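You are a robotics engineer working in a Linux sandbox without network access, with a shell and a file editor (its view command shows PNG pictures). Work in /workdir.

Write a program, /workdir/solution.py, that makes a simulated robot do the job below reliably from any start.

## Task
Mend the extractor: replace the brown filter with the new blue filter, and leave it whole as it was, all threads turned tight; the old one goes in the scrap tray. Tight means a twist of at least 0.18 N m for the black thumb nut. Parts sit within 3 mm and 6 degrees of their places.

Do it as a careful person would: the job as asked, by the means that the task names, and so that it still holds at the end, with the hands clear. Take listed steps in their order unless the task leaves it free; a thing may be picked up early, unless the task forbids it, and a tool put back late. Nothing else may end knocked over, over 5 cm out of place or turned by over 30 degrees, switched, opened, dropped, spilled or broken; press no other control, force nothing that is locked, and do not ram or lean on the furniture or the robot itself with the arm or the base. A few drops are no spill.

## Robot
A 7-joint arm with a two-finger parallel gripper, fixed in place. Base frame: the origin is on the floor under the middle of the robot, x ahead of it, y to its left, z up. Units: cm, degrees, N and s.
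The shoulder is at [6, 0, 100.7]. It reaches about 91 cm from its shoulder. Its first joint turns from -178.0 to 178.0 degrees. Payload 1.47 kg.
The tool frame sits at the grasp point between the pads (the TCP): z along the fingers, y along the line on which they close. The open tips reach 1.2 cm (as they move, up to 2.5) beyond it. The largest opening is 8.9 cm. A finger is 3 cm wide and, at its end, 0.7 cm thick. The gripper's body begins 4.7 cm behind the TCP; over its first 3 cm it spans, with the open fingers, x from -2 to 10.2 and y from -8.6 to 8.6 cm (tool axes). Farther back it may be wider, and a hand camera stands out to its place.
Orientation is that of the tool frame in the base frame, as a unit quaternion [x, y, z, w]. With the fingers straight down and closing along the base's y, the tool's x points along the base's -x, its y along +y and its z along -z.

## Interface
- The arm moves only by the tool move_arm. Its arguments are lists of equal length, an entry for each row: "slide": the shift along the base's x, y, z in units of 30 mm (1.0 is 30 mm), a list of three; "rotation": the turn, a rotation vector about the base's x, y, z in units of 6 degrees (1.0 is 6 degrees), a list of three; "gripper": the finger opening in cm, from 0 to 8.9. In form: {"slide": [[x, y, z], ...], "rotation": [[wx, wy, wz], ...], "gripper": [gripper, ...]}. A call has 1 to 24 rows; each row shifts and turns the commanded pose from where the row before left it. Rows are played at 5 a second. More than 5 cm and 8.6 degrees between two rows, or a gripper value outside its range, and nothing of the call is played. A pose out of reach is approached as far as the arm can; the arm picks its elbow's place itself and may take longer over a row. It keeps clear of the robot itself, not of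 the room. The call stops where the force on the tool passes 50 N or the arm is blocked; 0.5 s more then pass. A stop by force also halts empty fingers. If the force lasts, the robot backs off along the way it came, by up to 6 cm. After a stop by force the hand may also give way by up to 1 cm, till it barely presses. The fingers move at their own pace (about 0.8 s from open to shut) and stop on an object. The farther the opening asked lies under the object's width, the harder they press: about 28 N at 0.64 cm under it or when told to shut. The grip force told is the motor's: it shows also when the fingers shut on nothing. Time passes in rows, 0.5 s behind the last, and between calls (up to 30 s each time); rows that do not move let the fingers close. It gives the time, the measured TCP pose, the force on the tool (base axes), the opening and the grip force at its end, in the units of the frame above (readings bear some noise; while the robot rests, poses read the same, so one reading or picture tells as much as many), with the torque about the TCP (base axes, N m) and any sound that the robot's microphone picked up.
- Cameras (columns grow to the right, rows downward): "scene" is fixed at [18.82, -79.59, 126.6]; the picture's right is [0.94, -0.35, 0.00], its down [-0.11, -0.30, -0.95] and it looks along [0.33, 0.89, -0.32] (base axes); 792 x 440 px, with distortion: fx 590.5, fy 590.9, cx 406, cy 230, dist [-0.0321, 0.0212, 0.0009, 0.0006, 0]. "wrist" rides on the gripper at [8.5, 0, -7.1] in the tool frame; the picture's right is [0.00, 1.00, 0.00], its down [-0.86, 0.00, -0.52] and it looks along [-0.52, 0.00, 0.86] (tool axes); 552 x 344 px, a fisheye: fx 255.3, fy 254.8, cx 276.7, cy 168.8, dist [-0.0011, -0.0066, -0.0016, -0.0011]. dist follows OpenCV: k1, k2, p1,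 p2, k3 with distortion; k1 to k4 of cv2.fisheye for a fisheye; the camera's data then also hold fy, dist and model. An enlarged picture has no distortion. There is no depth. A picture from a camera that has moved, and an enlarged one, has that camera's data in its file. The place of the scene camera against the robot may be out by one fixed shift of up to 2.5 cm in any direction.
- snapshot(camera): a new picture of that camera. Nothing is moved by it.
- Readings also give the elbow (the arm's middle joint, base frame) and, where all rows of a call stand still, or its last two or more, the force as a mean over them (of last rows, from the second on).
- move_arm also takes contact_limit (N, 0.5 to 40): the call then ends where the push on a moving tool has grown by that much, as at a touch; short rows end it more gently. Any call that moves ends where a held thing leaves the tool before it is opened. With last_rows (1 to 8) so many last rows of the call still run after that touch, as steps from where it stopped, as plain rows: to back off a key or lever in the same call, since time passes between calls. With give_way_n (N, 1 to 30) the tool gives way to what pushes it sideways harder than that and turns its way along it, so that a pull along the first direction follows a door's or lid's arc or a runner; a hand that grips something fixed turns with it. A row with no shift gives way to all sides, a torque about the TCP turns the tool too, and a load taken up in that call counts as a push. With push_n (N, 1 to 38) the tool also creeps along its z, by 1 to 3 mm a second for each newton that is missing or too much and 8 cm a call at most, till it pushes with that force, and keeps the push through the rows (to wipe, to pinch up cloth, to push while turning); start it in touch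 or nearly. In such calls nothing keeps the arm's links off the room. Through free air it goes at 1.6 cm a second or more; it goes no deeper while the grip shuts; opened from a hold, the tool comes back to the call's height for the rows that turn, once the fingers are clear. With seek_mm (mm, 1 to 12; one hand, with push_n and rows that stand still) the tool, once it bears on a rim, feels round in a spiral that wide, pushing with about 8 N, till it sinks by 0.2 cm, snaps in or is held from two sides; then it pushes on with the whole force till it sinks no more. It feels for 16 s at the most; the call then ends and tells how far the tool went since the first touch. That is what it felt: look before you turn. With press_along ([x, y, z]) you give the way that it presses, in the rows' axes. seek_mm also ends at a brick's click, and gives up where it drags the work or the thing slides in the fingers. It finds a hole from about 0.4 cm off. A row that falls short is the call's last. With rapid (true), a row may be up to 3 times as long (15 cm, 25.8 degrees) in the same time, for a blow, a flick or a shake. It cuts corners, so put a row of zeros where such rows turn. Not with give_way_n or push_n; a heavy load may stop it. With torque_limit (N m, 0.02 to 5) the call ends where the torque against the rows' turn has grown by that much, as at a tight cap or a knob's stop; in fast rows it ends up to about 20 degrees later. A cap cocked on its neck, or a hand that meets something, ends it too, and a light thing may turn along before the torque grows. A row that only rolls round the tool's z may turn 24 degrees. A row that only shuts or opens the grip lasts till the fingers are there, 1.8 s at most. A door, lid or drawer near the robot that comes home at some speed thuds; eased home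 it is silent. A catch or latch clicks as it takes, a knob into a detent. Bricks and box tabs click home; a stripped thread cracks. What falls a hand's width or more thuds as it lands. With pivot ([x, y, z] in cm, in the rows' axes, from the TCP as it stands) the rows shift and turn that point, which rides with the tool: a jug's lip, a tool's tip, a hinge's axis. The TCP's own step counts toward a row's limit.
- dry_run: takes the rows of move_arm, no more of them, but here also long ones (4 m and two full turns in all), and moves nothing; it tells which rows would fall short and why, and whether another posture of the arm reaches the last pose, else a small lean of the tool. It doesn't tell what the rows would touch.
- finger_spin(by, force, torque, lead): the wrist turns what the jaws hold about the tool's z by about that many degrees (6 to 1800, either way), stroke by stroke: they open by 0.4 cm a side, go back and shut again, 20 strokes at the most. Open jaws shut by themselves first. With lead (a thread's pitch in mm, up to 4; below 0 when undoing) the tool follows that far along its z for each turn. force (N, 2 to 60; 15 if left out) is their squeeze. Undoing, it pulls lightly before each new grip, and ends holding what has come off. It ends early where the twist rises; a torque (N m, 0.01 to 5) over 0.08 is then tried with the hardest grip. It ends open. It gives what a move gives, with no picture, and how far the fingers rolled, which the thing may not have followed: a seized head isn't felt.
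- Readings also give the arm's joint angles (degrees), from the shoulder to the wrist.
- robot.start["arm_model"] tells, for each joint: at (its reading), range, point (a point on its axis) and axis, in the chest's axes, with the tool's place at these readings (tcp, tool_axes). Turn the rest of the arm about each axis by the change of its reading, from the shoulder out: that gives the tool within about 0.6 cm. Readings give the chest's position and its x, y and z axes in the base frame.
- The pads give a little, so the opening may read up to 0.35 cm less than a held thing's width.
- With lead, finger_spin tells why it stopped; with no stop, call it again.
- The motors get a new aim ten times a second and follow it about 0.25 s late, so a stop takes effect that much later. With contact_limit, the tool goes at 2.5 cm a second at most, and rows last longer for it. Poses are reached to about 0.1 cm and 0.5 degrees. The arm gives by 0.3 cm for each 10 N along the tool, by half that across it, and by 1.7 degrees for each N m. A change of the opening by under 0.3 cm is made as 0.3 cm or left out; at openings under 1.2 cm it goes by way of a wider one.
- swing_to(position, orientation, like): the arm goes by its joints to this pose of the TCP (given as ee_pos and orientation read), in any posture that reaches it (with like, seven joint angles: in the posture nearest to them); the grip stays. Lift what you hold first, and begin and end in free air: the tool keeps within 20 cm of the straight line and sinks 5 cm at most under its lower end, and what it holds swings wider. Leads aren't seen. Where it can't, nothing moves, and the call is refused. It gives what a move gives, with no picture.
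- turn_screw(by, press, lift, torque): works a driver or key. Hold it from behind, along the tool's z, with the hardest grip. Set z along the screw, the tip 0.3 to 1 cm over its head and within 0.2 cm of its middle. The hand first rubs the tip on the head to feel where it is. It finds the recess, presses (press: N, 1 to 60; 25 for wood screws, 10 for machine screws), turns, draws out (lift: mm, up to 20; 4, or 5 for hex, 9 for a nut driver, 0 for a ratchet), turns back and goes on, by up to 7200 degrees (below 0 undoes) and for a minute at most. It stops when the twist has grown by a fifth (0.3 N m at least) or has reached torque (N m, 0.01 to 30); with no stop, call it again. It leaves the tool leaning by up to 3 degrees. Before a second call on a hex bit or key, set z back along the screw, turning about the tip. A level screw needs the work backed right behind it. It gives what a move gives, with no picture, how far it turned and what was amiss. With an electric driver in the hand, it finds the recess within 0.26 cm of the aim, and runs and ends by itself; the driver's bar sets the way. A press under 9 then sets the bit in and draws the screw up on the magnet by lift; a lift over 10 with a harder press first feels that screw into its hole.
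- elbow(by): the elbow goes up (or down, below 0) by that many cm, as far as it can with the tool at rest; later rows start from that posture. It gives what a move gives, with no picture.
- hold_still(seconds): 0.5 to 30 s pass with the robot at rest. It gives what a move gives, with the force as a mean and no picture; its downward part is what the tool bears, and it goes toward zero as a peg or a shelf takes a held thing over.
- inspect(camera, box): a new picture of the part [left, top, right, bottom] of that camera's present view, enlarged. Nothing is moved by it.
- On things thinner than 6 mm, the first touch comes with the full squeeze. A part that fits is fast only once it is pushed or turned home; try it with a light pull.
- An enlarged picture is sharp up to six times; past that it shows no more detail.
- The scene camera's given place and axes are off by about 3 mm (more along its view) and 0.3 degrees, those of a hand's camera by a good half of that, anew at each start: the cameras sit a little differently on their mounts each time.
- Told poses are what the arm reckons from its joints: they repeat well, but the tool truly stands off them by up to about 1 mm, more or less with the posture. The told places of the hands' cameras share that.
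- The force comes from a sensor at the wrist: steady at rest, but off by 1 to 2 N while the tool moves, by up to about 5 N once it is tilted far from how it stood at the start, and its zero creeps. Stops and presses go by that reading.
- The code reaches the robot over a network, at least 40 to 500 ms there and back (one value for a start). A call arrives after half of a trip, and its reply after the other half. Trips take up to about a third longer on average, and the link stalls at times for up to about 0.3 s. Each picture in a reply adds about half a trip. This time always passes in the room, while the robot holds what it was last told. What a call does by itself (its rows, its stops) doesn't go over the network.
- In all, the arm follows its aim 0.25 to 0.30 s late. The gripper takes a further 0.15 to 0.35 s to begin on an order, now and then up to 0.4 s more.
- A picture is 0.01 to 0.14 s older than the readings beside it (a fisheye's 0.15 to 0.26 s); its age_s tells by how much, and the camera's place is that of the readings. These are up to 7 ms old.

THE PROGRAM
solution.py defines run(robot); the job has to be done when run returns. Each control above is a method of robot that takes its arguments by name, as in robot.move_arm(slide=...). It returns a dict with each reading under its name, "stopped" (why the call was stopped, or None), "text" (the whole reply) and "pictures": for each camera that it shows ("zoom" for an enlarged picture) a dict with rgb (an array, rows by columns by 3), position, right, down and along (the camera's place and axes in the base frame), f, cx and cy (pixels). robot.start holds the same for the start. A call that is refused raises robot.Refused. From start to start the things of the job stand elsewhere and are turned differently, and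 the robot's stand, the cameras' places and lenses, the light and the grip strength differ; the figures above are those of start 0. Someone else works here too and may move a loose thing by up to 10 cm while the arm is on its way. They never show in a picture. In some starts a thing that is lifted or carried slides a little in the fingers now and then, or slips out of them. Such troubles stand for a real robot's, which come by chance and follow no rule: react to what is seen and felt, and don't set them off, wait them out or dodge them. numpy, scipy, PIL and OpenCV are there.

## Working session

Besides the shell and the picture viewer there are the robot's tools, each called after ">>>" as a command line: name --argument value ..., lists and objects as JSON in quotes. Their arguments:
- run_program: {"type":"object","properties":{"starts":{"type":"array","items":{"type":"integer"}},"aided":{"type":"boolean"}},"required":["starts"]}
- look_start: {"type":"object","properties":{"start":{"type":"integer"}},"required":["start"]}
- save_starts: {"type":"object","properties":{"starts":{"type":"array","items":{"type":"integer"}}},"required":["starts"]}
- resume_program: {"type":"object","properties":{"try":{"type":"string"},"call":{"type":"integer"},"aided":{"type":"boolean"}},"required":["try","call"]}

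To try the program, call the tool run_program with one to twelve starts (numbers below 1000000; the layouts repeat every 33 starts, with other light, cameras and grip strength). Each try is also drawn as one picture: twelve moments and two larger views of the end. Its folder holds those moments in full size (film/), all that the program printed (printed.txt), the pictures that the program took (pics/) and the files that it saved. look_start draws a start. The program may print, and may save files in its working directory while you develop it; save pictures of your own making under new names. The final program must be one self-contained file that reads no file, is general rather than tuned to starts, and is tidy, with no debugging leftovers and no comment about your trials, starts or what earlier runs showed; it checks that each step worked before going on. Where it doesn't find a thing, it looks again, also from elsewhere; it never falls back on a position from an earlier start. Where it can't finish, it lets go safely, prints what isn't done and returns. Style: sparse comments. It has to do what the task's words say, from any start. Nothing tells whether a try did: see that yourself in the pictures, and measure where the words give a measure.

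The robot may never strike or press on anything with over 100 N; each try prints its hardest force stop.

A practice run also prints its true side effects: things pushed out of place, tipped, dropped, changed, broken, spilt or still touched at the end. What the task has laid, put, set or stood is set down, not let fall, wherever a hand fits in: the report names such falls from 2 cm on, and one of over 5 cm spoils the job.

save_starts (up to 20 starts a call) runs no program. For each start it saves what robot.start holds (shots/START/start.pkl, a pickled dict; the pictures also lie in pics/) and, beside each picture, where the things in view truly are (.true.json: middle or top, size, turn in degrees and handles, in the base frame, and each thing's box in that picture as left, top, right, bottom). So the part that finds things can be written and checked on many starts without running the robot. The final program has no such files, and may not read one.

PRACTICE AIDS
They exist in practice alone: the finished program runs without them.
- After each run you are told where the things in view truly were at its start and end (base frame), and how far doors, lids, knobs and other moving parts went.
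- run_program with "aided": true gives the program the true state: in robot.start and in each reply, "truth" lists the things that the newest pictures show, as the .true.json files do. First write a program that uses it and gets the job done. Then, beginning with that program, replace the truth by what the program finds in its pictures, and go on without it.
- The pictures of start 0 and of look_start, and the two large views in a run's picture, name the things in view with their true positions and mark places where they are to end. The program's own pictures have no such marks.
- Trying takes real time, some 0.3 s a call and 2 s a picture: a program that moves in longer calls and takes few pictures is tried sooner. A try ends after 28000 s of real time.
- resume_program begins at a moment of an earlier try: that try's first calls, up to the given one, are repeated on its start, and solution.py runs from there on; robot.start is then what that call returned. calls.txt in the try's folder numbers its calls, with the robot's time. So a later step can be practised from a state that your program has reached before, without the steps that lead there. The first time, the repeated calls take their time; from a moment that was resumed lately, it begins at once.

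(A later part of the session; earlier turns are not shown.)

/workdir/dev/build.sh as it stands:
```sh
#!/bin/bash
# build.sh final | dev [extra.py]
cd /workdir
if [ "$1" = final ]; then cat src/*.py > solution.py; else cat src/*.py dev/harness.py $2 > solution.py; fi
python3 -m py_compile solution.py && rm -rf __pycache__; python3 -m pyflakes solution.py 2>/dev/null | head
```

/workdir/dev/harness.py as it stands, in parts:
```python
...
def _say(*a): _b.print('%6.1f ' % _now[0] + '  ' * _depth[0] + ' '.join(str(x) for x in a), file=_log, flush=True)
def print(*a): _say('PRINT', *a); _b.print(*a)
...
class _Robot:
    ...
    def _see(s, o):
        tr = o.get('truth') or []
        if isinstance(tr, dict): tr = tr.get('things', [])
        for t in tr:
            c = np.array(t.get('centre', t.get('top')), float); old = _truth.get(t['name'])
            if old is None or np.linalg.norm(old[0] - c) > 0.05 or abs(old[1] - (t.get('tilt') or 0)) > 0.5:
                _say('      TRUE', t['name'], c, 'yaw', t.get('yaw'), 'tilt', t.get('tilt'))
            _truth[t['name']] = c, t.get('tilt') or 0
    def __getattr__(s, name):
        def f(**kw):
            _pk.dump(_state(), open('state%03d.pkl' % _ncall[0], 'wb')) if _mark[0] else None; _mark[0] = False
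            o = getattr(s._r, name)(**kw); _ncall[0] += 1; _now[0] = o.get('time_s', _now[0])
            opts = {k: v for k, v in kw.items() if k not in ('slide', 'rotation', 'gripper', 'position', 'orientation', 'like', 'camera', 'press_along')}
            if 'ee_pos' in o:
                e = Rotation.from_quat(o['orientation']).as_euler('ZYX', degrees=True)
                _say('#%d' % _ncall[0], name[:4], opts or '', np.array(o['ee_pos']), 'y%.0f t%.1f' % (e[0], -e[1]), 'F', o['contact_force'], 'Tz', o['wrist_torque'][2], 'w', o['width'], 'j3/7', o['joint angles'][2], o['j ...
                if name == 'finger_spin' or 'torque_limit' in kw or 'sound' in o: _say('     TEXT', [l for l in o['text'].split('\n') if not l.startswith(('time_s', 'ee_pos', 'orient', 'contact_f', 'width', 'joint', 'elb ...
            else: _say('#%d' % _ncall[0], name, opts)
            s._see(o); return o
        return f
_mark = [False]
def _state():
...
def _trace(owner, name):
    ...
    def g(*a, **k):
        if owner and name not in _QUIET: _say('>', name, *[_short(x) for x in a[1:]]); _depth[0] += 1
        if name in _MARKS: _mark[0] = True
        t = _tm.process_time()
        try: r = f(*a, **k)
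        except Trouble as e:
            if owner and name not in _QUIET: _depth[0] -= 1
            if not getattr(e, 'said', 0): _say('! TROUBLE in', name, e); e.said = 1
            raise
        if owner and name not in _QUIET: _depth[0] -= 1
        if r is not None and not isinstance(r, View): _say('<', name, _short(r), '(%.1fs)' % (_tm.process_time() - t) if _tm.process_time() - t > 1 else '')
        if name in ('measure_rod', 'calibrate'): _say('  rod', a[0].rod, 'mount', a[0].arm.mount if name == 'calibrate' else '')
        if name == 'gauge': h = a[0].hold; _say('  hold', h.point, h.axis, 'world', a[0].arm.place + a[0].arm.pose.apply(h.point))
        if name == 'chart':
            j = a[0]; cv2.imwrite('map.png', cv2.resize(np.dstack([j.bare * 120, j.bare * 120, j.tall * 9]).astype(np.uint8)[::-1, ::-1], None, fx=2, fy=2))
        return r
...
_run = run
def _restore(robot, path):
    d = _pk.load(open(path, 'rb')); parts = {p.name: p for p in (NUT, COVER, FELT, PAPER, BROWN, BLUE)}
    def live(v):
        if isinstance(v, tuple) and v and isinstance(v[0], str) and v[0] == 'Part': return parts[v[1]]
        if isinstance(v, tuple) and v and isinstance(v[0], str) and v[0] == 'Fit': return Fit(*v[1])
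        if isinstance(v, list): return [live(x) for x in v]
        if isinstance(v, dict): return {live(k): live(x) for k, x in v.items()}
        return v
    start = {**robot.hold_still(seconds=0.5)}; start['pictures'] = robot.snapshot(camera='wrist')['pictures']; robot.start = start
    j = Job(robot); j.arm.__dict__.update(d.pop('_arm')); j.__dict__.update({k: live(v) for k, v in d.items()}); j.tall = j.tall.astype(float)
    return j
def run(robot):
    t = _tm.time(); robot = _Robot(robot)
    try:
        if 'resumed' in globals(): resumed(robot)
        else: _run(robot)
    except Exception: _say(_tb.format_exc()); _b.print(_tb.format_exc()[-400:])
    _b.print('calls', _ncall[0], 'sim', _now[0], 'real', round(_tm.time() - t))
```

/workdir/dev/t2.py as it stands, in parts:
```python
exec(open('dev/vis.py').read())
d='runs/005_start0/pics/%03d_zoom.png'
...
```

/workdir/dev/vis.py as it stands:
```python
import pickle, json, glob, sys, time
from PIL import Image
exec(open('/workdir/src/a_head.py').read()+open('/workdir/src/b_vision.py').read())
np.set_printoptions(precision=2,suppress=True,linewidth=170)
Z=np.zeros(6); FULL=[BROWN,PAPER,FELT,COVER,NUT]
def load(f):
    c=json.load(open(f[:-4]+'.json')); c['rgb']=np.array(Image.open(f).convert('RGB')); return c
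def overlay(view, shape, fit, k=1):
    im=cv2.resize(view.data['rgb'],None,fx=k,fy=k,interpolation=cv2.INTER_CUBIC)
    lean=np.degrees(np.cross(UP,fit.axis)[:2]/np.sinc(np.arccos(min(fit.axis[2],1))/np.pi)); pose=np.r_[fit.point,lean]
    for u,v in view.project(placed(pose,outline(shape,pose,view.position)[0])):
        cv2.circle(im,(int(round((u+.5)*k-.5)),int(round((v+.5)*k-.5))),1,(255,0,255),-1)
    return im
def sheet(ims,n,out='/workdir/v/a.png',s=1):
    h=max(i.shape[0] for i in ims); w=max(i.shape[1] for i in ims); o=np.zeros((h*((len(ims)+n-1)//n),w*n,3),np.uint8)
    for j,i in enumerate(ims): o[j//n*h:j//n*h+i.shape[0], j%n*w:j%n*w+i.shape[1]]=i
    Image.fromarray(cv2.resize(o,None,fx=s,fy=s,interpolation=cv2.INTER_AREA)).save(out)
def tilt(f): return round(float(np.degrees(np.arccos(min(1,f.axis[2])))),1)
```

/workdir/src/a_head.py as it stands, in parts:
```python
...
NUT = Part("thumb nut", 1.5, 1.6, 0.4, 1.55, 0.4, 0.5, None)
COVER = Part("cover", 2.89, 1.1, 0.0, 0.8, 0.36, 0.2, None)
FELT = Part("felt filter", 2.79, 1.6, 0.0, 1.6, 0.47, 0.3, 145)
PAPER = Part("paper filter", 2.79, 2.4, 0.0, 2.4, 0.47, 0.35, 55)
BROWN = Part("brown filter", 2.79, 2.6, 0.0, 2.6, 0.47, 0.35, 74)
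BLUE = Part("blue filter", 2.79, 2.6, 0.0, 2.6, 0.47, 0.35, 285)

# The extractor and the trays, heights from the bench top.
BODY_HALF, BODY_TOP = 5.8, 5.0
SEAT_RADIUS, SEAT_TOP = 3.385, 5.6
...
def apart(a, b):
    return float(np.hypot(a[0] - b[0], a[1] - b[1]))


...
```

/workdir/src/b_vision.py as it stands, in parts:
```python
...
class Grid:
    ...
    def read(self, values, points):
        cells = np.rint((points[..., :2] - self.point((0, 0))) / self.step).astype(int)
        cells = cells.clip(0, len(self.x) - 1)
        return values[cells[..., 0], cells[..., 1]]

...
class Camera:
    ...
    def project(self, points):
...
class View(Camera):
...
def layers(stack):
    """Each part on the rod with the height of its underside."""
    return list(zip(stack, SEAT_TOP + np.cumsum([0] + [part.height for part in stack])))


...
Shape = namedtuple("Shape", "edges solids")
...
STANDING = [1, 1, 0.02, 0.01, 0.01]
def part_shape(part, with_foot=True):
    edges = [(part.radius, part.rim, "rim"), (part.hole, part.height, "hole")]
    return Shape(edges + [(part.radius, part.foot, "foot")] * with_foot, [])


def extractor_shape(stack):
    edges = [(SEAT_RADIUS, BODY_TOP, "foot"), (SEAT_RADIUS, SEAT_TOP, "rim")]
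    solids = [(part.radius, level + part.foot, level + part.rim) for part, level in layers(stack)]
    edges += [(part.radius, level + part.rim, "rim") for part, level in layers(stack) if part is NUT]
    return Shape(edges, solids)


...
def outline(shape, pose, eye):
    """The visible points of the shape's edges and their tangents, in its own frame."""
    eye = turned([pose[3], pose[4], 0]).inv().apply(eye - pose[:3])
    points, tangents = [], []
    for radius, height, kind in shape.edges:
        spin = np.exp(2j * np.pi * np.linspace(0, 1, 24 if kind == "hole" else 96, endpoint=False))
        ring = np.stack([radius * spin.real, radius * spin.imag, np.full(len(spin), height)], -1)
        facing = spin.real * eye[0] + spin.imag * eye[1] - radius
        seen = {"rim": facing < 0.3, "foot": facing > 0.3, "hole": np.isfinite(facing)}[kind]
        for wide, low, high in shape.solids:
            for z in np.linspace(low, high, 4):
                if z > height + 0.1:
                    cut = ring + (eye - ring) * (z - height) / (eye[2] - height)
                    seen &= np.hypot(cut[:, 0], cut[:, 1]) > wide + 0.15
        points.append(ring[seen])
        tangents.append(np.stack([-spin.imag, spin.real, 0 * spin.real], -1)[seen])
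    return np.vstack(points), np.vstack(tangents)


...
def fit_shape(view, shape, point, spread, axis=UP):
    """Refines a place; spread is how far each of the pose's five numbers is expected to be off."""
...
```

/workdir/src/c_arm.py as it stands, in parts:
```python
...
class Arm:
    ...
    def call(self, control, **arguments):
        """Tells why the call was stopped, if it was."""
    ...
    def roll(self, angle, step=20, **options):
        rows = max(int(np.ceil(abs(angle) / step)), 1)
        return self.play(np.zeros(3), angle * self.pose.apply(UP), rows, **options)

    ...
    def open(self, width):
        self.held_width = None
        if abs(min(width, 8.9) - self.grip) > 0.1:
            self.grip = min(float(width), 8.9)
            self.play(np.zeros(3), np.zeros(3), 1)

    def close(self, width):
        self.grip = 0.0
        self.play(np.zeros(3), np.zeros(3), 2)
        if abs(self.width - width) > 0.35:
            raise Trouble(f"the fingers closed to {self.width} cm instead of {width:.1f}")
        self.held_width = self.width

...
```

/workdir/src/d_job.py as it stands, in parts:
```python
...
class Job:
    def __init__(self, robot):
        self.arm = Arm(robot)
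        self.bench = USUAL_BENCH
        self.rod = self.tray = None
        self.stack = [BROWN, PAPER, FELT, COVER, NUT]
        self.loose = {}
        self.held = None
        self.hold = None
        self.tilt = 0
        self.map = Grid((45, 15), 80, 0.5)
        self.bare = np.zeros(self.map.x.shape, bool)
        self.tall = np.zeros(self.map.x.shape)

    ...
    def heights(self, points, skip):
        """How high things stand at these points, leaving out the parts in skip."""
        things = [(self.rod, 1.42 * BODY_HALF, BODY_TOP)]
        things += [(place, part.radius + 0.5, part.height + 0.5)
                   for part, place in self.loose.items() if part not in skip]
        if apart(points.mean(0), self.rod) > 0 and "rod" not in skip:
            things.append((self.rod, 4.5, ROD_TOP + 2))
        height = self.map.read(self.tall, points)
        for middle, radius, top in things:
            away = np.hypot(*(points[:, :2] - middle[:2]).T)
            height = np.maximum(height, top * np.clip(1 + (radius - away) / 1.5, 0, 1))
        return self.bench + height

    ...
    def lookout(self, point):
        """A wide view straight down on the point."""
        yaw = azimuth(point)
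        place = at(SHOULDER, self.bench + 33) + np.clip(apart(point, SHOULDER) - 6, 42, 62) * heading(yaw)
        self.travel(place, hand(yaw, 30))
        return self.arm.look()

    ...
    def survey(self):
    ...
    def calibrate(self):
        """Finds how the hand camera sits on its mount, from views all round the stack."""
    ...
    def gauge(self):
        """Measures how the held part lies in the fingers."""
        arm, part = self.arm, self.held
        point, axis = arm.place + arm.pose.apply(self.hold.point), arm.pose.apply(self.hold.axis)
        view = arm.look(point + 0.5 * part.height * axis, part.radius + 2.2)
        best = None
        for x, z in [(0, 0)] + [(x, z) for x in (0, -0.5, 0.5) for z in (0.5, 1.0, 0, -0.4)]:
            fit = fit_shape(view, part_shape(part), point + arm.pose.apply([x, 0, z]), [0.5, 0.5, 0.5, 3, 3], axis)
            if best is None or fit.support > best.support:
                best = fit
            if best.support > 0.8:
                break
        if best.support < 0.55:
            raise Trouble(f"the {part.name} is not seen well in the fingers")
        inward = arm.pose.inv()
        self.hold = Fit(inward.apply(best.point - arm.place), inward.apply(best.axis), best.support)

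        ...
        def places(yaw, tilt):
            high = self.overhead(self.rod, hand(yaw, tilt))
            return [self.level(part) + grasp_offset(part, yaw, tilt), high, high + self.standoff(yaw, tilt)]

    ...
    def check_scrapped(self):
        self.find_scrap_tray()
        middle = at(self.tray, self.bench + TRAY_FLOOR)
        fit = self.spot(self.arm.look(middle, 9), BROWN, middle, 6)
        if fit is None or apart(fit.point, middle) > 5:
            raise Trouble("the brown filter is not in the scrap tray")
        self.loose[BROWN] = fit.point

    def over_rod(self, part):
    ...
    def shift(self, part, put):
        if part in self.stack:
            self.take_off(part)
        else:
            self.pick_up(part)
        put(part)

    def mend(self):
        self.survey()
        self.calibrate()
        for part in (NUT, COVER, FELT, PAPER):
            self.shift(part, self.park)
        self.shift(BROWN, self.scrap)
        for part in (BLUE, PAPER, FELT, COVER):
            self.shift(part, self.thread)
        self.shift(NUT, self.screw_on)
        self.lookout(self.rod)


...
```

```bash
cd /workdir && sed -i "s/        for t in tr:\$/        for t in tr:\n            if t.get('tilt') is None: continue/" dev/harness.py && grep -v 'scrap tray' runs/009_start0/log.txt | sed -n '56,175p' | cut -c1-170 | sed 's/  */ /g'
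cat > dev/t3.py <<'EOF'
exec(open('dev/vis.py').read())
m=np.array([.1,-.02,.28,.01,-.02,.03]); v=View(load('runs/009_start0/pics/'+sorted(__import__('os').listdir('runs/009_start0/pics'))[-1].replace('.json','.png')),m)
sh=extractor_shape([BROWN]); f=fit_shape(v,sh,np.array([57.52,25.55,73.96]),STANDING); print(f)
sheet([overlay(v,sh,f,2)[250:850,250:850],cv2.imread('runs/009_start0/map.png')[...,::-1]],2)
EOF
python3 dev/t3.py
```

```text
 30.9 > reach_for thumb nut [57.5 25.54 87.26] 26.38 0
 32.1 #21 move [57.53 25.51 94.05] y26 t-0.0 F [0.2, 0.1, 0.2] Tz 0.0 w 4.72 j3/7 -9.9 -2.8 
 34.6 #22 move {'contact_limit': 3.5} [57.52 25.56 90.21] y26 t-0.0 F [-0.1, -0.1, -0.1] Tz 0.0 w 4.72 j3/7 -12.6 -4.0 
 34.6 < reach_for True 
 34.6 > unscrew
 102.2 #23 fing {'by': -1800, 'force': 25, 'lead': -1.0} [57.45 25.48 90.6 ] y-174 t-0.2 F [0.0, 0.0, -0.2] Tz 0.0 w 4.46 j3/7 28.6 -151.7 
 102.2 TEXT ['mean force: [0.03, -0.13, -0.22]', 'wrist_torque: [0.0, -0.01, 0.0]', 'finger_force: 0.1', 'fingers rolled: -880.0', 'strokes: 6']
 102.2 TRUE black thumb nut [57.5 25.5 88.3] yaw 105.0 tilt 0
 165.0 #24 fing {'by': -1800, 'force': 25, 'lead': -1.0} [57.49 25.45 90.9 ] y-144 t-0.2 F [0.1, -0.3, -0.3] Tz 0.0 w 4.46 j3/7 47.1 -175.3 
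 165.0 TEXT ['mean force: [0.13, -0.34, -0.23]', 'wrist_torque: [0.05, 0.02, 0.0]', 'finger_force: 0.1', 'fingers rolled: -750.0', 'strokes: 5']
 165.0 TRUE black thumb nut [57.5 25.5 88.5] yaw 139.0 tilt 0
 211.7 #25 fing {'by': -1800, 'force': 25, 'lead': -1.0} [57.51 25.5 91.53] y-144 t-0.0 F [0.2, -0.2, -0.5] Tz 0.0 w 2.9 j3/7 45.9 -175.2 STOP it has come off its 
 211.7 TEXT ['wrist_torque: [0.02, 0.01, 0.0]', 'finger_force: 27.7', 'fingers rolled: -540.0', 'strokes: 4', 'stopped: it has come off its thread and is still
 211.7 TRUE black thumb nut [57.5 25.5 89.2] yaw -40.0 tilt 1
 212.9 #26 move [57.51 25.5 91.53] y-144 t0.1 F [0.1, -0.3, -0.5] Tz 0.0 w 2.9 j3/7 45.9 -175.2 
 214.1 #27 move {'contact_limit': 10} [57.52 25.48 92.49] y-144 t-0.0 F [0.0, -0.5, -0.6] Tz 0.0 w 2.9 j3/7 46.3 -175.6 
 214.1 TRUE black thumb nut [57.5 25.5 90.2] yaw -40.0 tilt 1
 216.8 #28 move [57.6 25.48 92.4 ] y41 t0.4 F [0.1, -0.2, -0.6] Tz 0.01 w 2.9 j3/7 17.3 -10.2 
 216.8 TRUE black thumb nut [57.6 25.5 90.1] yaw 145.0 tilt 1
 216.8 > gauge
 216.8 #29 inspect {'box': [195, 144, 349, 298]}
 216.8 < fit_shape Fit([57.47 25.54 89.23] lean 1.3 sup 0.72) 
 216.8 < fit_shape Fit([57.47 25.54 89.23] lean 1.3 sup 0.72) 
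 216.8 < fit_shape Fit([57.78 25.67 88.93] lean 1.6 sup 0.10) 
 216.8 < fit_shape Fit([57.47 25.54 89.23] lean 1.3 sup 0.72) 
 216.8 < fit_shape Fit([57.47 25.55 89.23] lean 1.3 sup 0.72) 
 216.8 < fit_shape Fit([57.46 25.54 89.22] lean 1.3 sup 0.72) 
 216.8 < fit_shape Fit([57.46 25.54 89.22] lean 1.3 sup 0.72) 
 216.8 < fit_shape Fit([56.87 24.95 89.28] lean 1.3 sup 0.22) 
 216.8 < fit_shape Fit([57.1 25.19 89.66] lean 1.8 sup 0.30) 
 216.8 < fit_shape Fit([58. 25.94 89.06] lean 1.4 sup 0.17) 
 216.8 < fit_shape Fit([58.03 25.91 88.55] lean 2.3 sup 0.33) 
 216.8 < fit_shape Fit([57.95 25.93 89.75] lean 3.5 sup 0.46) 
 216.8 < fit_shape Fit([57.48 25.55 89.24] lean 1.3 sup 0.72) 
 216.8 hold [-0.08 -0.09 3.17] [-0. 0.01 -1. ] world [57.47 25.54 89.23]
 216.8 > park thumb nut
 216.8 < free_spot [40. 18.5 73.96] 
 216.8 > set_down [40. 18.5 73.96]
 216.8 < best_hand [28.55 0] 
 218.5 #30 move [57.53 25.47 94. ] y40 t0.3 F [0.0, 0.1, -0.5] Tz 0.0 w 2.9 j3/7 17.4 -10.0 
 218.5 TRUE black thumb nut [57.5 25.5 91.7] yaw 144.0 tilt 1
 220.7 #31 move [40.05 18.44 93.9 ] y29 t-0.3 F [0.1, 0.0, -0.7] Tz 0.0 w 2.9 j3/7 17.3 -4.9 
 220.7 TRUE black thumb nut [40. 18.4 91.6] yaw 133.0 tilt 1
 222.3 #32 move [40.23 18.48 86.99] y28 t-0.0 F [-0.1, -0.4, -0.5] Tz 0.0 w 2.9 j3/7 18.6 -2.5 
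 222.3 TRUE black thumb nut [40.2 18.5 84.7] yaw 133.0 tilt 1
 225.5 #33 move {'contact_limit': 6} [39.99 18.46 81.12] y28 t-0.0 F [0.0, -0.2, -0.7] Tz 0.01 w 2.9 j3/7 18.9 0.5 
 225.5 TRUE black thumb nut [40. 18.4 78.8] yaw 133.0 tilt 1
 225.5 > gauge
 225.5 #34 inspect {'box': [195, 144, 346, 296]}
 225.5 < fit_shape Fit([39.93 18.45 77.94] lean 0.2 sup 0.75) 
 225.5 < fit_shape Fit([39.93 18.45 77.94] lean 0.2 sup 0.77) 
 225.5 < fit_shape Fit([39.85 18.35 76.96] lean 0.5 sup 0.16) 
 225.5 < fit_shape Fit([39.93 18.45 77.94] lean 0.2 sup 0.75) 
 225.5 < fit_shape Fit([39.94 18.45 77.95] lean 0.3 sup 0.75) 
 225.5 < fit_shape Fit([39.93 18.45 77.94] lean 0.3 sup 0.77) 
 225.5 < fit_shape Fit([39.92 18.44 77.93] lean 0.3 sup 0.78) 
 225.5 < fit_shape Fit([39.47 18.31 77.95] lean 1.6 sup 0.20) 
 225.5 < fit_shape Fit([39.52 18.23 78.45] lean 0.5 sup 0.31) 
 225.5 < fit_shape Fit([40.25 18.65 77.46] lean 0.3 sup 0.13) 
 225.5 < fit_shape Fit([40.26 18.69 76.99] lean 0.8 sup 0.17) 
 225.5 < fit_shape Fit([40.2 18.65 77.78] lean 0.3 sup 0.12) 
 225.5 < fit_shape Fit([39.94 18.45 77.95] lean 0.3 sup 0.76) 
 225.5 hold [-0.07 -0.02 3.19] [ 0. 0.01 -1. ] world [39.92 18.44 77.93]
 228.3 #35 move {'contact_limit': 4} [40.13 18.49 77.96] y28 t-0.0 F [0.3, -0.1, -0.7] Tz 0.01 w 2.9 j3/7 18.2 3.4 
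 228.3 TRUE black thumb nut [40.1 18.5 75.7] yaw 133.0 tilt 1
 230.3 #36 move {'contact_limit': 3} [40.14 18.58 77.12] y28 t-0.0 F [-0.1, -0.4, 0.0] Tz 0.01 w 2.9 j3/7 17.8 4.4 STOP stopped in row 7: the force on the tool chan
 230.3 TRUE black thumb nut [40.1 18.6 74.8] yaw 133.0 tilt 1
 232.1 #37 move [40.14 18.58 77.13] y28 t-0.0 F [-0.2, -0.2, -0.2] Tz 0.01 w 4.52 j3/7 17.8 4.4 
 232.1 TRUE black thumb nut [40.1 18.6 74.8] yaw 133.0 tilt 0
 233.7 #38 move [40.07 18.53 81.23] y28 t0.2 F [0.1, -0.3, -0.6] Tz 0.0 w 4.52 j3/7 19.0 0.6 
 233.7 < set_down True 
 233.7 > shift cover park
 233.7 > take_off cover
 233.7 < best_hand [26.38 0] 
 235.4 #39 move [40.08 18.53 81.23] y28 t0.2 F [0.2, -0.3, -0.5] Tz 0.0 w 7.42 j3/7 18.9 0.6 
 235.4 > measure_rod 26.38 0
 237.6 #40 move [40.06 18.53 93.98] y28 t0.2 F [0.5, -0.4, -0.7] Tz 0.0 w 7.42 j3/7 17.3 -3.9 
 239.8 #41 move [57.55 25.54 93.94] y27 t0.2 F [0.2, -0.6, -0.4] Tz 0.01 w 7.42 j3/7 17.2 4.4 
 239.8 #42 inspect {'box': [176, 46, 370, 240]}
 239.8 < fit_shape Fit([57.56 25.53 73.96] lean 0.0 sup 0.77) 
 239.8 rod [57.56 25.53 73.96] mount 
 239.8 < fit_shape Fit([57.54 25.51 86.24] lean 0.8 sup 0.94) 
 239.8 < face_likeness 1.00 
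 239.8 < sits True 
 239.8 > reach_for cover [57.56 25.53 86.16] 26.38 0
 241.1 #43 move [57.53 25.51 93.93] y26 t-0.1 F [0.1, -0.4, -0.1] Tz 0.0 w 7.42 j3/7 17.2 4.6 
 244.1 #44 move {'contact_limit': 3.5} [57.51 25.53 88.52] y26 t-0.2 F [0.3, -0.3, -0.3] Tz 0.0 w 7.42 j3/7 16.5 5.4 
 244.1 < reach_for True 
 246.3 #45 move [57.49 25.52 88.56] y26 t-0.2 F [0.1, -0.2, -0.4] Tz 0.01 w 5.71 j3/7 16.5 5.4 
 248.5 #46 move {'contact_limit': 10} [57.53 25.52 91.83] y26 t-0.2 F [0.2, -0.3, -0.8] Tz 0.0 w 5.71 j3/7 16.8 4.9 
 248.5 TRUE grey filter cover [57.5 25.5 90. ] yaw -56.0 tilt 0
 248.5 > gauge
 248.5 #47 inspect {'box': [163, 116, 381, 334]}
 248.5 < fit_shape Fit([57.54 25.59 89.42] lean 0.8 sup 0.96) 
 248.5 hold [ 0.05 -0.04 2.41] [ 0.01 -0.01 -1. ] world [57.54 25.59 89.42]
 248.5 > park cover
 248.5 < free_spot [49. 41.5 73.96] 
 248.5 > set_down [49. 41.5 73.96]
 248.5 < best_hand [43.98 0] 
 249.9 #48 move [57.51 25.53 93.96] y26 t-0.2 F [0.1, -0.3, -0.8] Tz 0.0 w 5.71 j3/7 17.0 4.6 
 249.9 TRUE grey filter cover [57.5 25.5 92.1] yaw -56.0 tilt 0
 252.2 #49 move [48.95 41.42 93.96] y44 t-0.1 F [0.2, 0.0, -0.8] Tz 0.0 w 5.71 j3/7 23.4 7.0 
 252.2 TRUE grey filter cover [49. 41.4 92.2] yaw -38.0 tilt 0
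 253.8 #50 move [48.99 41.36 86.88] y44 t-0.0 F [0.2, -0.3, -0.5] Tz 0.01 w 5.71 j3/7 22.1 8.2 
 253.8 TRUE grey filter cover [49. 41.3 85.1] yaw -38.0 tilt 0
 257.2 #51 move {'contact_limit': 6} [49. 41.47 80.38] y44 t-0.0 F [0.1, -0.2, -0.6] Tz 0.01 w 5.71 j3/7 20.3 9.8 
 257.2 TRUE grey filter cover [49. 41.4 78.6] yaw -38.0 tilt 0
 257.2 > gauge
 257.2 #52 inspect {'box': [162, 116, 380, 334]}
 257.2 TRUE grey filter cover [49. 41.5 78.6] yaw -38.0 tilt 0
 257.2 < fit_shape Fit([49. 41.53 78. ] lean 0.8 sup 0.91) 
 257.2 hold [ 0.04 -0.05 2.38] [ 0.01 -0.01 -1. ] world [49. 41.53 78. ]
 259.6 #53 move {'contact_limit': 4} [49.01 41.52 77.2 ] y44 t0.3 F [0.1, -0.4, -0.7] Tz 0.01 w 5.71 j3/7 19.4 10.4 
 259.6 TRUE grey filter cover [49. 41.5 75.4] yaw -38.0 tilt 1
 261.6 #54 move {'contact_limit': 3} [49.02 41.4 76.38] y44 t0.3 F [0.0, -0.3, 0.1] Tz 0.01 w 5.71 j3/7 19.1 10.5 STOP stopped in row 7: the force on the tool chan
 261.6 TRUE grey filter cover [49. 41.4 74.6] yaw -38.0 tilt 0
 263.3 #55 move [49.02 41.4 76.38] y44 t0.3 F [0.1, -0.1, -0.5] Tz 0.0 w 7.23 j3/7 19.1 10.5 
 263.3 TRUE grey filter cover [49. 41.4 74.5] yaw -38.0 tilt 0
 264.7 #56 move [49.03 41.39 79.94] y44 t0.3 F [0.0, 0.0, -0.6] Tz 0.0 w 7.23 j3/7 20.2 9.6 
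 264.7 < set_down True 
Fit(point=array([57.53, 25.57, 73.96]), axis=array([ 0., -0.,  1.]), support=np.float64(0.576271186440678))
```

View /workdir/v/a.png

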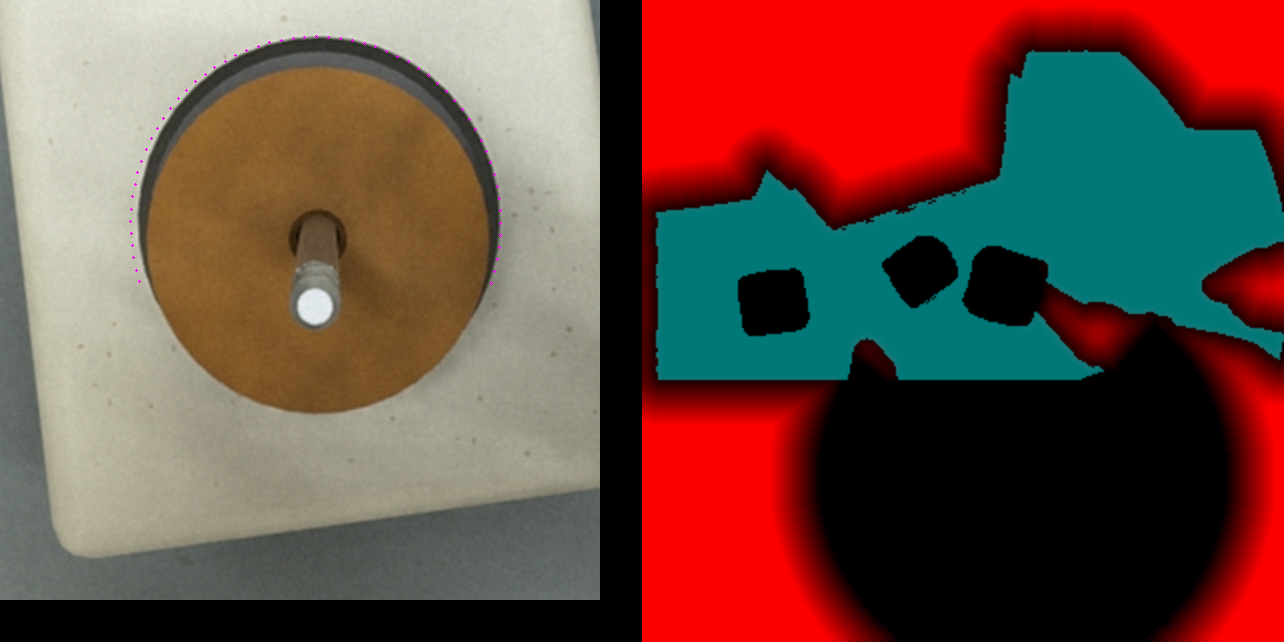

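```bash
cd /workdir && python3 - <<'EOF'
p='/workdir/src/b_vision.py'; s=open(p).read()
s=s.replace('''(part.hole, part.height, "hole")]''','''(part.hole, part.height, "whole")]''')
s=s.replace('''    edges = [(SEAT_RADIUS, BODY_TOP, "foot"), (SEAT_RADIUS, SEAT_TOP, "rim")]
''','''    edges = [(SEAT_RADIUS, BODY_TOP, "whole")]
''')
s=s.replace('''24 if kind == "hole" else 96''','''24 if radius < 1 else 96''').replace('''"hole": np.isfinite(facing)}''','''"whole": np.isfinite(facing)}''')
open(p,'w').write(s)
EOF
cat > dev/t3.py <<'EOF'
exec(open('dev/vis.py').read())
m=np.array([.1,-.02,.28,.01,-.02,.03]); ims=[]
for f,st in (('runs/009_start0/pics/097_zoom.png',[BROWN]),('runs/005_start0/pics/134_zoom.png',[]),('runs/005_start0/pics/098_zoom.png',[BROWN]),('runs/009_start0/pics/042_zoom.png',FULL[:4])):
    v=View(load(f),m); sh=extractor_shape(st); f=fit_shape(v,sh,np.array([57.52,25.55,73.96]),STANDING); print(f)
    g=fit_shape(v,sh,np.array([57.52,25.55,73.96]),[1,1,2,.01,.01]); print('  ',g)
    u=(v.project(f.point+[0,0,5])*2).astype(int); ims.append(overlay(v,sh,f,2)[max(0,u[1]-230):u[1]+230,u[0]-230:u[0]+230])
sheet(ims,4)
EOF
ls runs/009_start0/pics | tail -4; python3 dev/t3.py
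```

```text
112_zoom.json
112_zoom.png
113_zoom.json
113_zoom.pngTraceback (most recent call last):
  File "/workdir/dev/t3.py", line 4, in <module>
    v=View(load(f),m); sh=extractor_shape(st); f=fit_shape(v,sh,np.array([57.52,25.55,73.96]),STANDING); print(f)
           ~~~~^^^
  File "<string>", line 7, in load
FileNotFoundError: [Errno 2] No such file or directory: 'runs/009_start0/pics/097_zoom.json'
```

View /workdir/v/a.png

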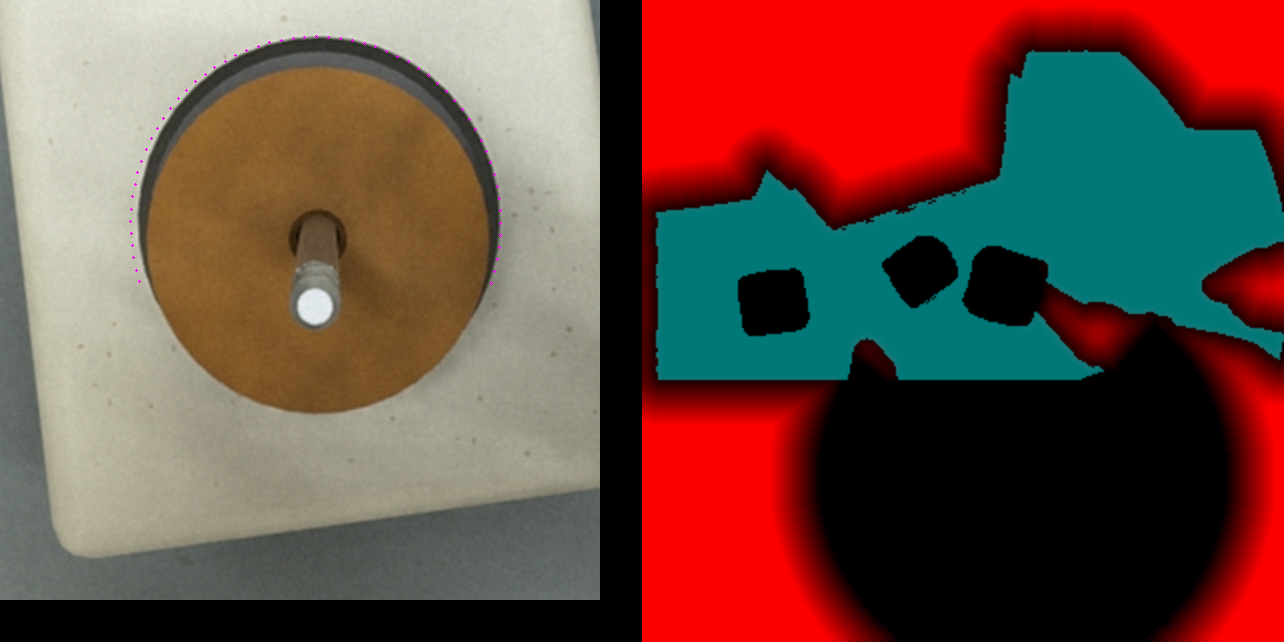

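```bash
cd /workdir && ls runs/009_start0/pics/*.png | xargs -n1 basename | tr '\n' ' '; sed -n '20,30p;40,46p' runs/009_start0/calls.txt; sed -i "s/097_zoom/113_zoom/; s/,('runs\/009_start0\/pics\/042_zoom.png',FULL\[:4\])/,('runs\/005_start0\/pics\/054_zoom.png',FULL[:4])/" dev/t3.py; python3 dev/t3.py
```

```text
000_scene.png 000_wrist.png 003_wrist.png 006_wrist.png 008_wrist.png 011_wrist.png 013_zoom.png 016_zoom.png 018_zoom.png 021_zoom.png 025_zoom.png 037_zoom.png 043_zoom.png 052_zoom.png 057_zoom.png 063_zoom.png 071_zoom.png 076_zoom.png 082_zoom.png 091_zoom.png 096_zoom.png 102_zoom.png 111_zoom.png 112_zoom.png 113_zoom.png 20 31.0 s inspect
21 32.1 s move_arm
22 34.6 s move_arm
23 102.2 s finger_spin
24 165.0 s finger_spin
25 211.7 s finger_spin
26 212.9 s move_arm
27 214.1 s move_arm
28 216.8 s move_arm
29 216.9 s inspect
30 218.5 s move_arm
40 237.6 s move_arm
41 239.8 s move_arm
42 239.9 s inspect
43 241.1 s move_arm
44 244.1 s move_arm
45 246.3 s move_arm
46 248.5 s move_arm
Fit(point=array([57.56, 25.53, 73.96]), axis=array([0., 0., 1.]), support=np.float64(1.0))
   Fit(point=array([57.56, 25.53, 73.95]), axis=array([0., 0., 1.]), support=np.float64(1.0))
Fit(point=array([57.5 , 25.61, 73.96]), axis=array([-0.,  0.,  1.]), support=np.float64(0.8125))
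   Fit(point=array([57.47, 25.6 , 73.82]), axis=array([-0., -0.,  1.]), support=np.float64(0.96875))
Fit(point=array([57.52, 25.55, 73.96]), axis=array([0., 0., 1.]), support=np.float64(1.0))
   Fit(point=array([57.5 , 25.54, 73.9 ]), axis=array([0., 0., 1.]), support=np.float64(1.0))
Fit(point=array([57.48, 25.52, 73.96]), axis=array([0., 0., 1.]), support=np.float64(1.0))
   Fit(point=array([57.46, 25.51, 73.86]), axis=array([-0.,  0.,  1.]), support=np.float64(1.0))
```

```bash
cd /workdir && python3 - <<'EOF'
p='/workdir/src/b_vision.py'; s=open(p).read()
s=s.replace('''    edges += [(part.radius, level + part.rim, "rim") for part, level in layers(stack) if part is NUT]
    return Shape(edges, solids)''','''    edges += [(part.radius, level + part.rim, "rim") for part, level in layers(stack) if part is NUT]
    return Shape(edges, solids + [(SEAT_RADIUS - 0.35, SEAT_TOP, SEAT_TOP)])''')
open(p,'w').write(s)
p='/workdir/src/d_job.py'; s=open(p).read()
i=s.index('    def mend(self):')
s=s[:i]+'''    def next_step(self):
        """The part to move next and how to put it, or None once all are in their places."""
        if self.stack != MENDED[:len(self.stack)]:
            return self.stack[-1], self.scrap if self.stack[-1] is BROWN else self.park
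        if not self.scrapped:
            return BROWN, self.scrap
        if self.stack != MENDED:
            part = MENDED[len(self.stack)]
            return part, self.screw_on if part is NUT else self.thread
        return None

    def work(self):
        while step := self.next_step():
            self.shift(*step)
        self.lookout(self.rod)

    def mend(self):
        self.survey()
        self.calibrate()
        self.work()


def run(robot):
    Job(robot).mend()
'''
s=s.replace("        self.held = None\n        self.hold = None\n","        self.scrapped = False\n        self.held = self.hold = None\n")
s=s.replace("        self.loose[BROWN] = fit.point\n","        self.loose[BROWN], self.scrapped = fit.point, True\n")
s=s.replace('''if apart(points.mean(0), self.rod) > 0 and "rod" not in skip''','''if "rod" not in skip''')
s=s.replace("if best.support > 0.8:","if best.support > 0.7:")
open(p,'w').write(s)
p='/workdir/src/a_head.py'; s=open(p).read()
s=s.replace('''0.35, 285)
''','''0.35, 283)
MENDED = [BLUE, PAPER, FELT, COVER, NUT]
''').replace('0.35, 74)','0.35, 72)').replace('0.35, 55)','0.35, 54)').replace('0.3, 145)','0.3, 144)')
open(p,'w').write(s)
p='/workdir/dev/harness.py'; s=open(p).read()
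s=s.replace("'mend'}","'mend', 'work', 'next_step'}")
s=s.replace("if name in _MARKS: _mark[0] = True","if name in _MARKS and not _nested[0]: _pk.dump(_state(), open('state%03d.pkl' % _ncall[0], 'wb'))")
s=s.replace("            _pk.dump(_state(), open('state%03d.pkl' % _ncall[0], 'wb')) if _mark[0] else None; _mark[0] = False\n","")
s=s.replace("_mark = [False]","_nested = [False]")
s=s.replace("def _restore(robot, path):\n","def _restore(robot, path):\n    _ncall[0] = int(path[-7:-4])\n")
s=s.replace("_b.print(_tb.format_exc()[-400:])","_b.print(_tb.format_exc()[-150:])")
s=s.replace("o['stopped'][:150].split('; the commanded')[0])","o['stopped'].split('; the commanded')[0].replace('the force on the tool changed by as much as was asked', 'contact').replace('stopped in ', '')[:150])")
open(p,'w').write(s)
EOF
cat > dev/resume.sh <<'EOF'
#!/bin/bash
# resume.sh TRY CALL [statement]
cd /workdir
cat > dev/r.py <<EOT
def resumed(robot):
    j = _restore(robot, '/workdir/runs/$1/state$(printf %03d $2).pkl')
    ${3:-j.work()}
EOT
dev/build.sh dev dev/r.py
EOF
chmod +x dev/resume.sh; ls runs/009_start0/state*; dev/resume.sh 009_start0 91
```

```text
runs/009_start0/state017.pkl
runs/009_start0/state038.pkl
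runs/009_start0/state056.pkl
runs/009_start0/state073.pkl
runs/009_start0/state091.pkl
```

>>> resume_program --try "009_start0" --call 91 --aided true

```text
start 0: the program ran to its end; ended at 713 s after 139 calls; force stops 0; side effects: none; picture: runs/010_start0/film.png
truly, at the start (base frame, cm): white fume extractor middle [57.5, 25.5, 81.3], turned -56.0 degrees; blue filter middle [49.8, 61.9, 75.7], turned -83.0 degrees; pleated paper filter middle [57.5, 25.5, 83.4], turned -56.0 degrees; green felt filter middle [57.5, 25.5, 85.4], turned -56.0 degrees; grey filter cover middle [57.5, 25.5, 86.7], turned -56.0 degrees; black thumb nut middle [57.5, 25.5, 88.1], turned -56.0 degrees; brown filter middle [57.5, 25.5, 80.9], turned -56.0 degrees; scrap tray top [53.8, 4.7, 74.4], turned -107.0 degrees
truly, at the end (base frame, cm): white fume extractor middle [57.5, 25.5, 81.3], turned -56.0 degrees; blue filter middle [57.5, 25.5, 80.9], turned -114.0 degrees; pleated paper filter middle [57.6, 25.5, 83.4], turned -55.0 degrees; green felt filter middle [57.6, 25.5, 85.4], turned -55.0 degrees; grey filter cover middle [57.5, 25.5, 86.7], turned -55.0 degrees; black thumb nut middle [57.5, 25.5, 88.1], turned 100.0 degrees; brown filter middle [53.9, 4.6, 75.7], turned -74.0 degrees; scrap tray top [53.8, 4.7, 74.4], turned -107.0 degrees; scrap tray middle [53.8, 4.7, 75.2], turned -107.0 degrees; extractor leaflet middle [83.7, 29.6, 87.3], turned -73.0 degrees
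calls 230 sim 712.9 real 459
```

```bash
cd /workdir && cat > dev/lg.sh <<'EOF'
#!/bin/bash
# lg.sh TRY [from-pattern] [n]: compact log
sed -n "/${2:-.}/,\$p" /workdir/runs/$1/log.txt | sed 's/  */ /g; s/ j3\/7 [-0-9.]* [-0-9.]*//; s/ Tz -\?0.0[01]\?//; s/contact_limit/cl/' | cut -c1-${W:-200} | head -${3:-1000}
EOF
chmod +x dev/lg.sh; dev/lg.sh 010_start0 'thread blue' 60; echo ....; dev/lg.sh 010_start0 'thread paper' | grep -E 'STOP|thread|sits|push_n' ; echo ...; W=330 dev/lg.sh 010_start0 '> screw_on'
```

```text
 392.8 > thread blue filter
 392.8 > over_rod blue filter
 392.8 < best_hand [26.27 36] 
 392.8 > measure_rod 26.27 36
 395.0 #128 move [49.89 62. 93.98] y55 t35.8 F [0.7, 0.3, -0.2]3 w 5.54 
 395.0 TRUE blue filter [49.8 61.8 92.2] yaw -85.0 tilt 0
 398.6 #129 move [51.13 22.28 93.94] y26 t36.2 F [0.2, 0.6, -0.8]4 w 5.54 
 398.6 TRUE blue filter [51. 22.2 92.1] yaw -114.0 tilt 0
 398.6 #130 inspect {'box': [188, 50, 363, 225]}
 398.6 < fit_shape Fit([57.53 25.6 73.96] lean 0.0 sup 1.00) 
 398.6 rod [57.53 25.6 73.96] mount 
 398.6 > gauge
 398.6 #131 inspect {'box': [171, 143, 377, 344]}
 398.6 TRUE blue filter [51. 22.1 92.1] yaw -114.0 tilt 0
 398.6 < fit_shape Fit([51.01 22.22 90.78] lean 0.4 sup 0.95) 
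 398.6 hold [-1.98 0.01 2.47] [ 0.59 -0.01 -0.81] world [51.01 22.22 90.78]
 400.4 #132 move [57.65 25.72 93.91] y26 t36.1 F [0.5, 0.4, -0.9] w 5.54 
 400.4 TRUE blue filter [57.5 25.6 92.1] yaw -114.0 tilt 1
 401.4 #133 move [57.61 25.56 92.11] y26 t35.9 F [0.2, 0.3, -0.9]2 w 5.54 
 401.4 TRUE blue filter [57.4 25.4 90.3] yaw -114.0 tilt 1
 402.4 #134 move [57.74 25.7 92.22] y27 t35.6 F [0.2, 0.2, -0.8]2 w 5.54 
 402.4 TRUE blue filter [57.6 25.6 90.4] yaw -113.0 tilt 0
 403.4 #135 move [57.61 25.72 92.07] y26 t36.3 F [0.2, 0.4, -1.0]4 w 5.54 
 403.4 TRUE blue filter [57.5 25.6 90.3] yaw -114.0 tilt 0
 403.4 < over_rod [26.27 [57.66 25.67 92.13]] 
 405.9 #136 move {'cl': 3} [57.67 25.63 90.56] y26 t36.3 F [0.2, 0.4, -0.8]3 w 5.54 
 405.9 TRUE blue filter [57.5 25.5 88.7] yaw -114.0 tilt 0
 407.1 #137 move {'cl': 5} [57.72 25.62 89.96] y26 t36.3 F [0.1, 0.4, -0.9]3 w 5.54 STOP row 3: contact
 407.1 TRUE blue filter [57.6 25.5 88.2] yaw -114.0 tilt 0
 410.3 #138 move {'push_n': 6, 'give_way_n': 2} [57.71 25.6 85.93] y26 t36.3 F [0.2, 0.3, -0.9]2 w 5.54 
 410.3 TRUE blue filter [57.6 25.5 84.1] yaw -114.0 tilt 0
 413.5 #139 move {'push_n': 6, 'give_way_n': 2} [57.62 25.56 82.7 ] y26 t36.3 F [0.6, 0.4, 1.0] w 5.54 
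 413.5 TRUE blue filter [57.5 25.5 80.9] yaw -114.0 tilt 0
 415.0 #140 move [57.61 25.54 82.61] y26 t36.3 F [0.6, 0.4, -0.4] w 7.03 
 415.0 > measure_from_above 26.27
 417.0 #141 move [57.61 25.54 94. ] y26 t36.3 F [0.6, 0.4, -0.5]2 w 7.03 
 417.0 > measure_rod 26.27 36
 417.0 #142 inspect {'box': [185, 135, 363, 313]}
 417.0 < fit_shape Fit([57.54 25.49 73.96] lean 0.0 sup 1.00) 
 417.0 rod [57.54 25.49 73.96] mount 
 417.0 < fit_shape Fit([57.52 25.48 79.67] lean 0.6 sup 0.96) 
 417.0 < face_likeness 1.00 
 417.0 < sits True 
 417.0 > shift paper filter thread
 417.0 > pick_up paper filter
 417.0 < best_hand [-10.99 0] 
 418.2 #143 move [57.6 25.53 93.99] y26 t36.3 F [0.4, 0.2, -0.5] w 7.36 
 421.6 #144 move [ 65.53 -11.47 94. ] y-11 t0.1 F [0.4, -0.2, -0.5] w 7.36 
 423.2 #145 move [ 65.58 -11.57 86.98] y-11 t-0.1 F [0.4, -0.4, -0.5] w 7.36 
 426.3 #146 move {'cl': 6} [ 65.59 -11.53 81.39] y-11 t-0.1 F [0.5, -0.5, -0.4] w 7.36 
 426.3 #147 inspect {'box': [182, 94, 368, 280]}
 426.3 < find_part [[[ 65.56 -11.57] 0.98]] 
 426.3 < fit_shape Fit([ 65.54 -11.58 73.98] lean 0.1 sup 0.95) 
 426.3 < face_likeness 1.00 
 426.3 < find_part [[[ 65.68 -11.57] 0.97]] 
 426.3 < fit_shape Fit([ 65.54 -11.58 73.99] lean 0.1 sup 0.96) 
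 426.3 < face_likeness 1.00 
 426.3 < spot Fit([ 65.54 -11.58 73.99] lean 0.1 sup 0.96) 
 426.3 > reach_for paper filter [ 65.54 -11.58 73.99] -10.99 0
 427.5 #148 move [ 65.53 -11.63 81.41] y-11 t-0.0 F [0.2, -0.4, -0.5] w 7.36 
....
 433.6 > thread paper filter
 449.1 #160 move {'cl': 4} [57.51 25.49 84.73] y26 t0.1 F [0.2, -0.8, 0.3] w 5.51 STOP row 6: contact
 452.4 < sits True 
 452.4 > shift felt filter thread
 469.3 > thread felt filter
 482.1 #182 move {'cl': 4} [57.58 25.5 87.04] y26 t0.2 F [0.2, -0.4, 0.0] w 5.51 STOP row 5: contact
 485.2 < sits True 
 485.2 > shift cover thread
 501.6 > thread cover
 514.3 #203 move {'cl': 4} [57.53 25.54 88.61] y26 t0.3 F [0.2, -0.6, 0.1] w 5.71 STOP row 6: contact
 517.1 < sits True 
 708.5 #225 fing {'by': 1800, 'force': 25, 'torque': 0.26, 'lead': 1.0} [57.51 25.5 90.33] y55 t0.2 F [0.3, -1.0, -0.3] w 4.46 STOP the twist at the wrist rose to the torque asked for
 710.9 < sits True 
...
 532.9 > screw_on thumb nut
 532.9 > over_rod thumb nut
 532.9 < best_hand [26.37 0] 
 532.9 > measure_rod 26.37 0
 535.1 #216 move [40.22 18.66 93.99] y29 t-0.0 F [0.3, -0.5, -0.7] w 2.9 
 535.1 TRUE black thumb nut [40.1 18.6 91.7] yaw 133.0 tilt 1
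 536.9 #217 move [53.5 23.53 93.9 ] y26 t-0.2 F [0.1, -0.7, -0.6] w 2.9 
 536.9 TRUE black thumb nut [53.4 23.5 91.6] yaw 130.0 tilt 1
 536.9 #218 inspect {'box': [168, 0, 382, 191]}
 536.9 < fit_shape Fit([57.48 25.56 73.96] lean 0.0 sup 1.00) 
 536.9 rod [57.48 25.56 73.96] mount 
 536.9 > gauge
 536.9 #219 inspect {'box': [197, 143, 352, 298]}
 536.9 < fit_shape Fit([53.31 23.48 90.79] lean 0.9 sup 0.82) 
 536.9 hold [-0.19 -0.02 3.11] [-0.02 -0.02 -1. ] world [53.31 23.48 90.79]
 538.5 #220 move [57.67 25.64 93.84] y26 t0.2 F [0.3, -0.8, -0.7] w 2.9 
 538.5 TRUE black thumb nut [57.5 25.6 91.6] yaw 130.0 tilt 1
 539.5 #221 move [57.63 25.63 92.07] y26 t-0.1 F [0.3, -0.9, -0.5] w 2.9 
 539.5 TRUE black thumb nut [57.5 25.5 89.8] yaw 130.0 tilt 1
 539.5 < over_rod [26.37 [57.66 25.62 92.07]] 
 541.9 #222 move {'cl': 3} [57.64 25.57 90.95] y26 t-0.2 F [-0.5, -2.3, -1.0] w 2.9 
 541.9 TRUE black thumb nut [57.5 25.5 88.7] yaw 130.0 tilt 0
 608.9 #223 fing {'by': 1800, 'force': 25, 'torque': 0.26, 'lead': 1.0} [57.48 25.47 90.61] y-156 t-0.0 F [0.6, -0.7, -0.2] w 4.46 
 608.9 TEXT ['mean force: [0.4, -0.64, -0.22]', 'wrist_torque: [0.1, 0.09, -0.01]', 'finger_force: 0.1', 'fingers rolled: 1090.0', 'strokes: 7']
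 608.9 TRUE black thumb nut [57.5 25.5 88.4] yaw 129.0 tilt 0
 673.2 #224 fing {'by': 1800, 'force': 25, 'torque': 0.26, 'lead': 1.0} [57.51 25.5 90.32] y-136 t-0.2 F [0.3, -0.9, -0.3] w 4.46 
 673.2 TEXT ['mean force: [0.14, -0.99, -0.36]', 'wrist_torque: [0.13, 0.05, -0.01]', 'finger_force: 0.1', 'fingers rolled: 880.0', 'strokes: 6']
 673.2 TRUE black thumb nut [57.5 25.5 88.1] yaw -31.0 tilt 0
 708.5 #225 fing {'by': 1800, 'force': 25, 'torque': 0.26, 'lead': 1.0} [57.51 25.5 90.33] y55 t0.2 F [0.3, -1.0, -0.3] w 4.46 STOP the twist at the wrist rose to the torque asked for
 708.5 TEXT ['mean force: [0.29, -0.93, -0.33]', 'wrist_torque: [0.15, 0.04, -0.01]', 'finger_force: 0.1', 'fingers rolled: 206.0', 'strokes: 4', 'stopped: the twist at the wrist rose to the torque asked for']
 709.7 #226 move [57.5 25.49 93.99] y55 t0.2 F [0.4, -0.9, -0.6] w 4.72 
 710.9 #227 move [57.53 25.48 93.97] y30 t0.3 F [0.3, -0.6, -0.4] w 4.72 
 710.9 > measure_rod 26.37 0
 710.9 #228 inspect {'box': [176, 45, 371, 239]}
 710.9 < fit_shape Fit([57.5 25.57 73.97] lean 0.0 sup 1.00) 
 710.9 rod [57.5 25.57 73.96] mount 
 710.9 < fit_shape Fit([57.49 25.57 87.26] lean 0.6 sup 0.99) 
 710.9 < face_likeness 1.00 
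 710.9 < sits True 
 710.9 > lookout [57.5 25.57 73.96]
 712.9 #229 move [ 52.08 22.82 106.99] y27 t29.9 F [0.5, -0.4, -0.5]2 w 4.72 
 712.9 #230 snapshot {}
```

```bash
cd /workdir && tail -7 runs/010_start0/calls.txt; ls runs/010_start0/state*; cat > dev/r.py <<'EOF'
def resumed(robot):
    j = _restore(robot, '/workdir/runs/010_start0/state206.pkl'); a = j.arm; a.grip=4.5; a.held_width=None
    _say([t for t in robot.snapshot(camera='wrist')['truth'] if 'nut' in t['name']])
    a.close(2.92); a.call('hold_still', seconds=1)
    for sign, n in ((-1, 7), (1, 22)):
        for k in range(n):
            a.roll(sign*(2 if k<8 else 4), step=1); _say('TWIST', sign, round(a.twist,3), a.joints[6])
EOF
dev/build.sh dev dev/r.py; ls runs/010_start0/state*
```

```text
224 673.2 s finger_spin
225 708.5 s finger_spin
226 709.7 s move_arm
227 710.9 s move_arm
228 711.0 s inspect
229 712.9 s move_arm
230 713.0 s snapshot
runs/010_start0/state093.pkl
runs/010_start0/state116.pkl
runs/010_start0/state142.pkl
runs/010_start0/state163.pkl
runs/010_start0/state185.pkl
runs/010_start0/state206.pkl
runs/010_start0/state215.pkl
runs/010_start0/state093.pkl
runs/010_start0/state116.pkl
runs/010_start0/state142.pkl
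runs/010_start0/state163.pkl
runs/010_start0/state185.pkl
runs/010_start0/state206.pkl
runs/010_start0/state215.pkl
```

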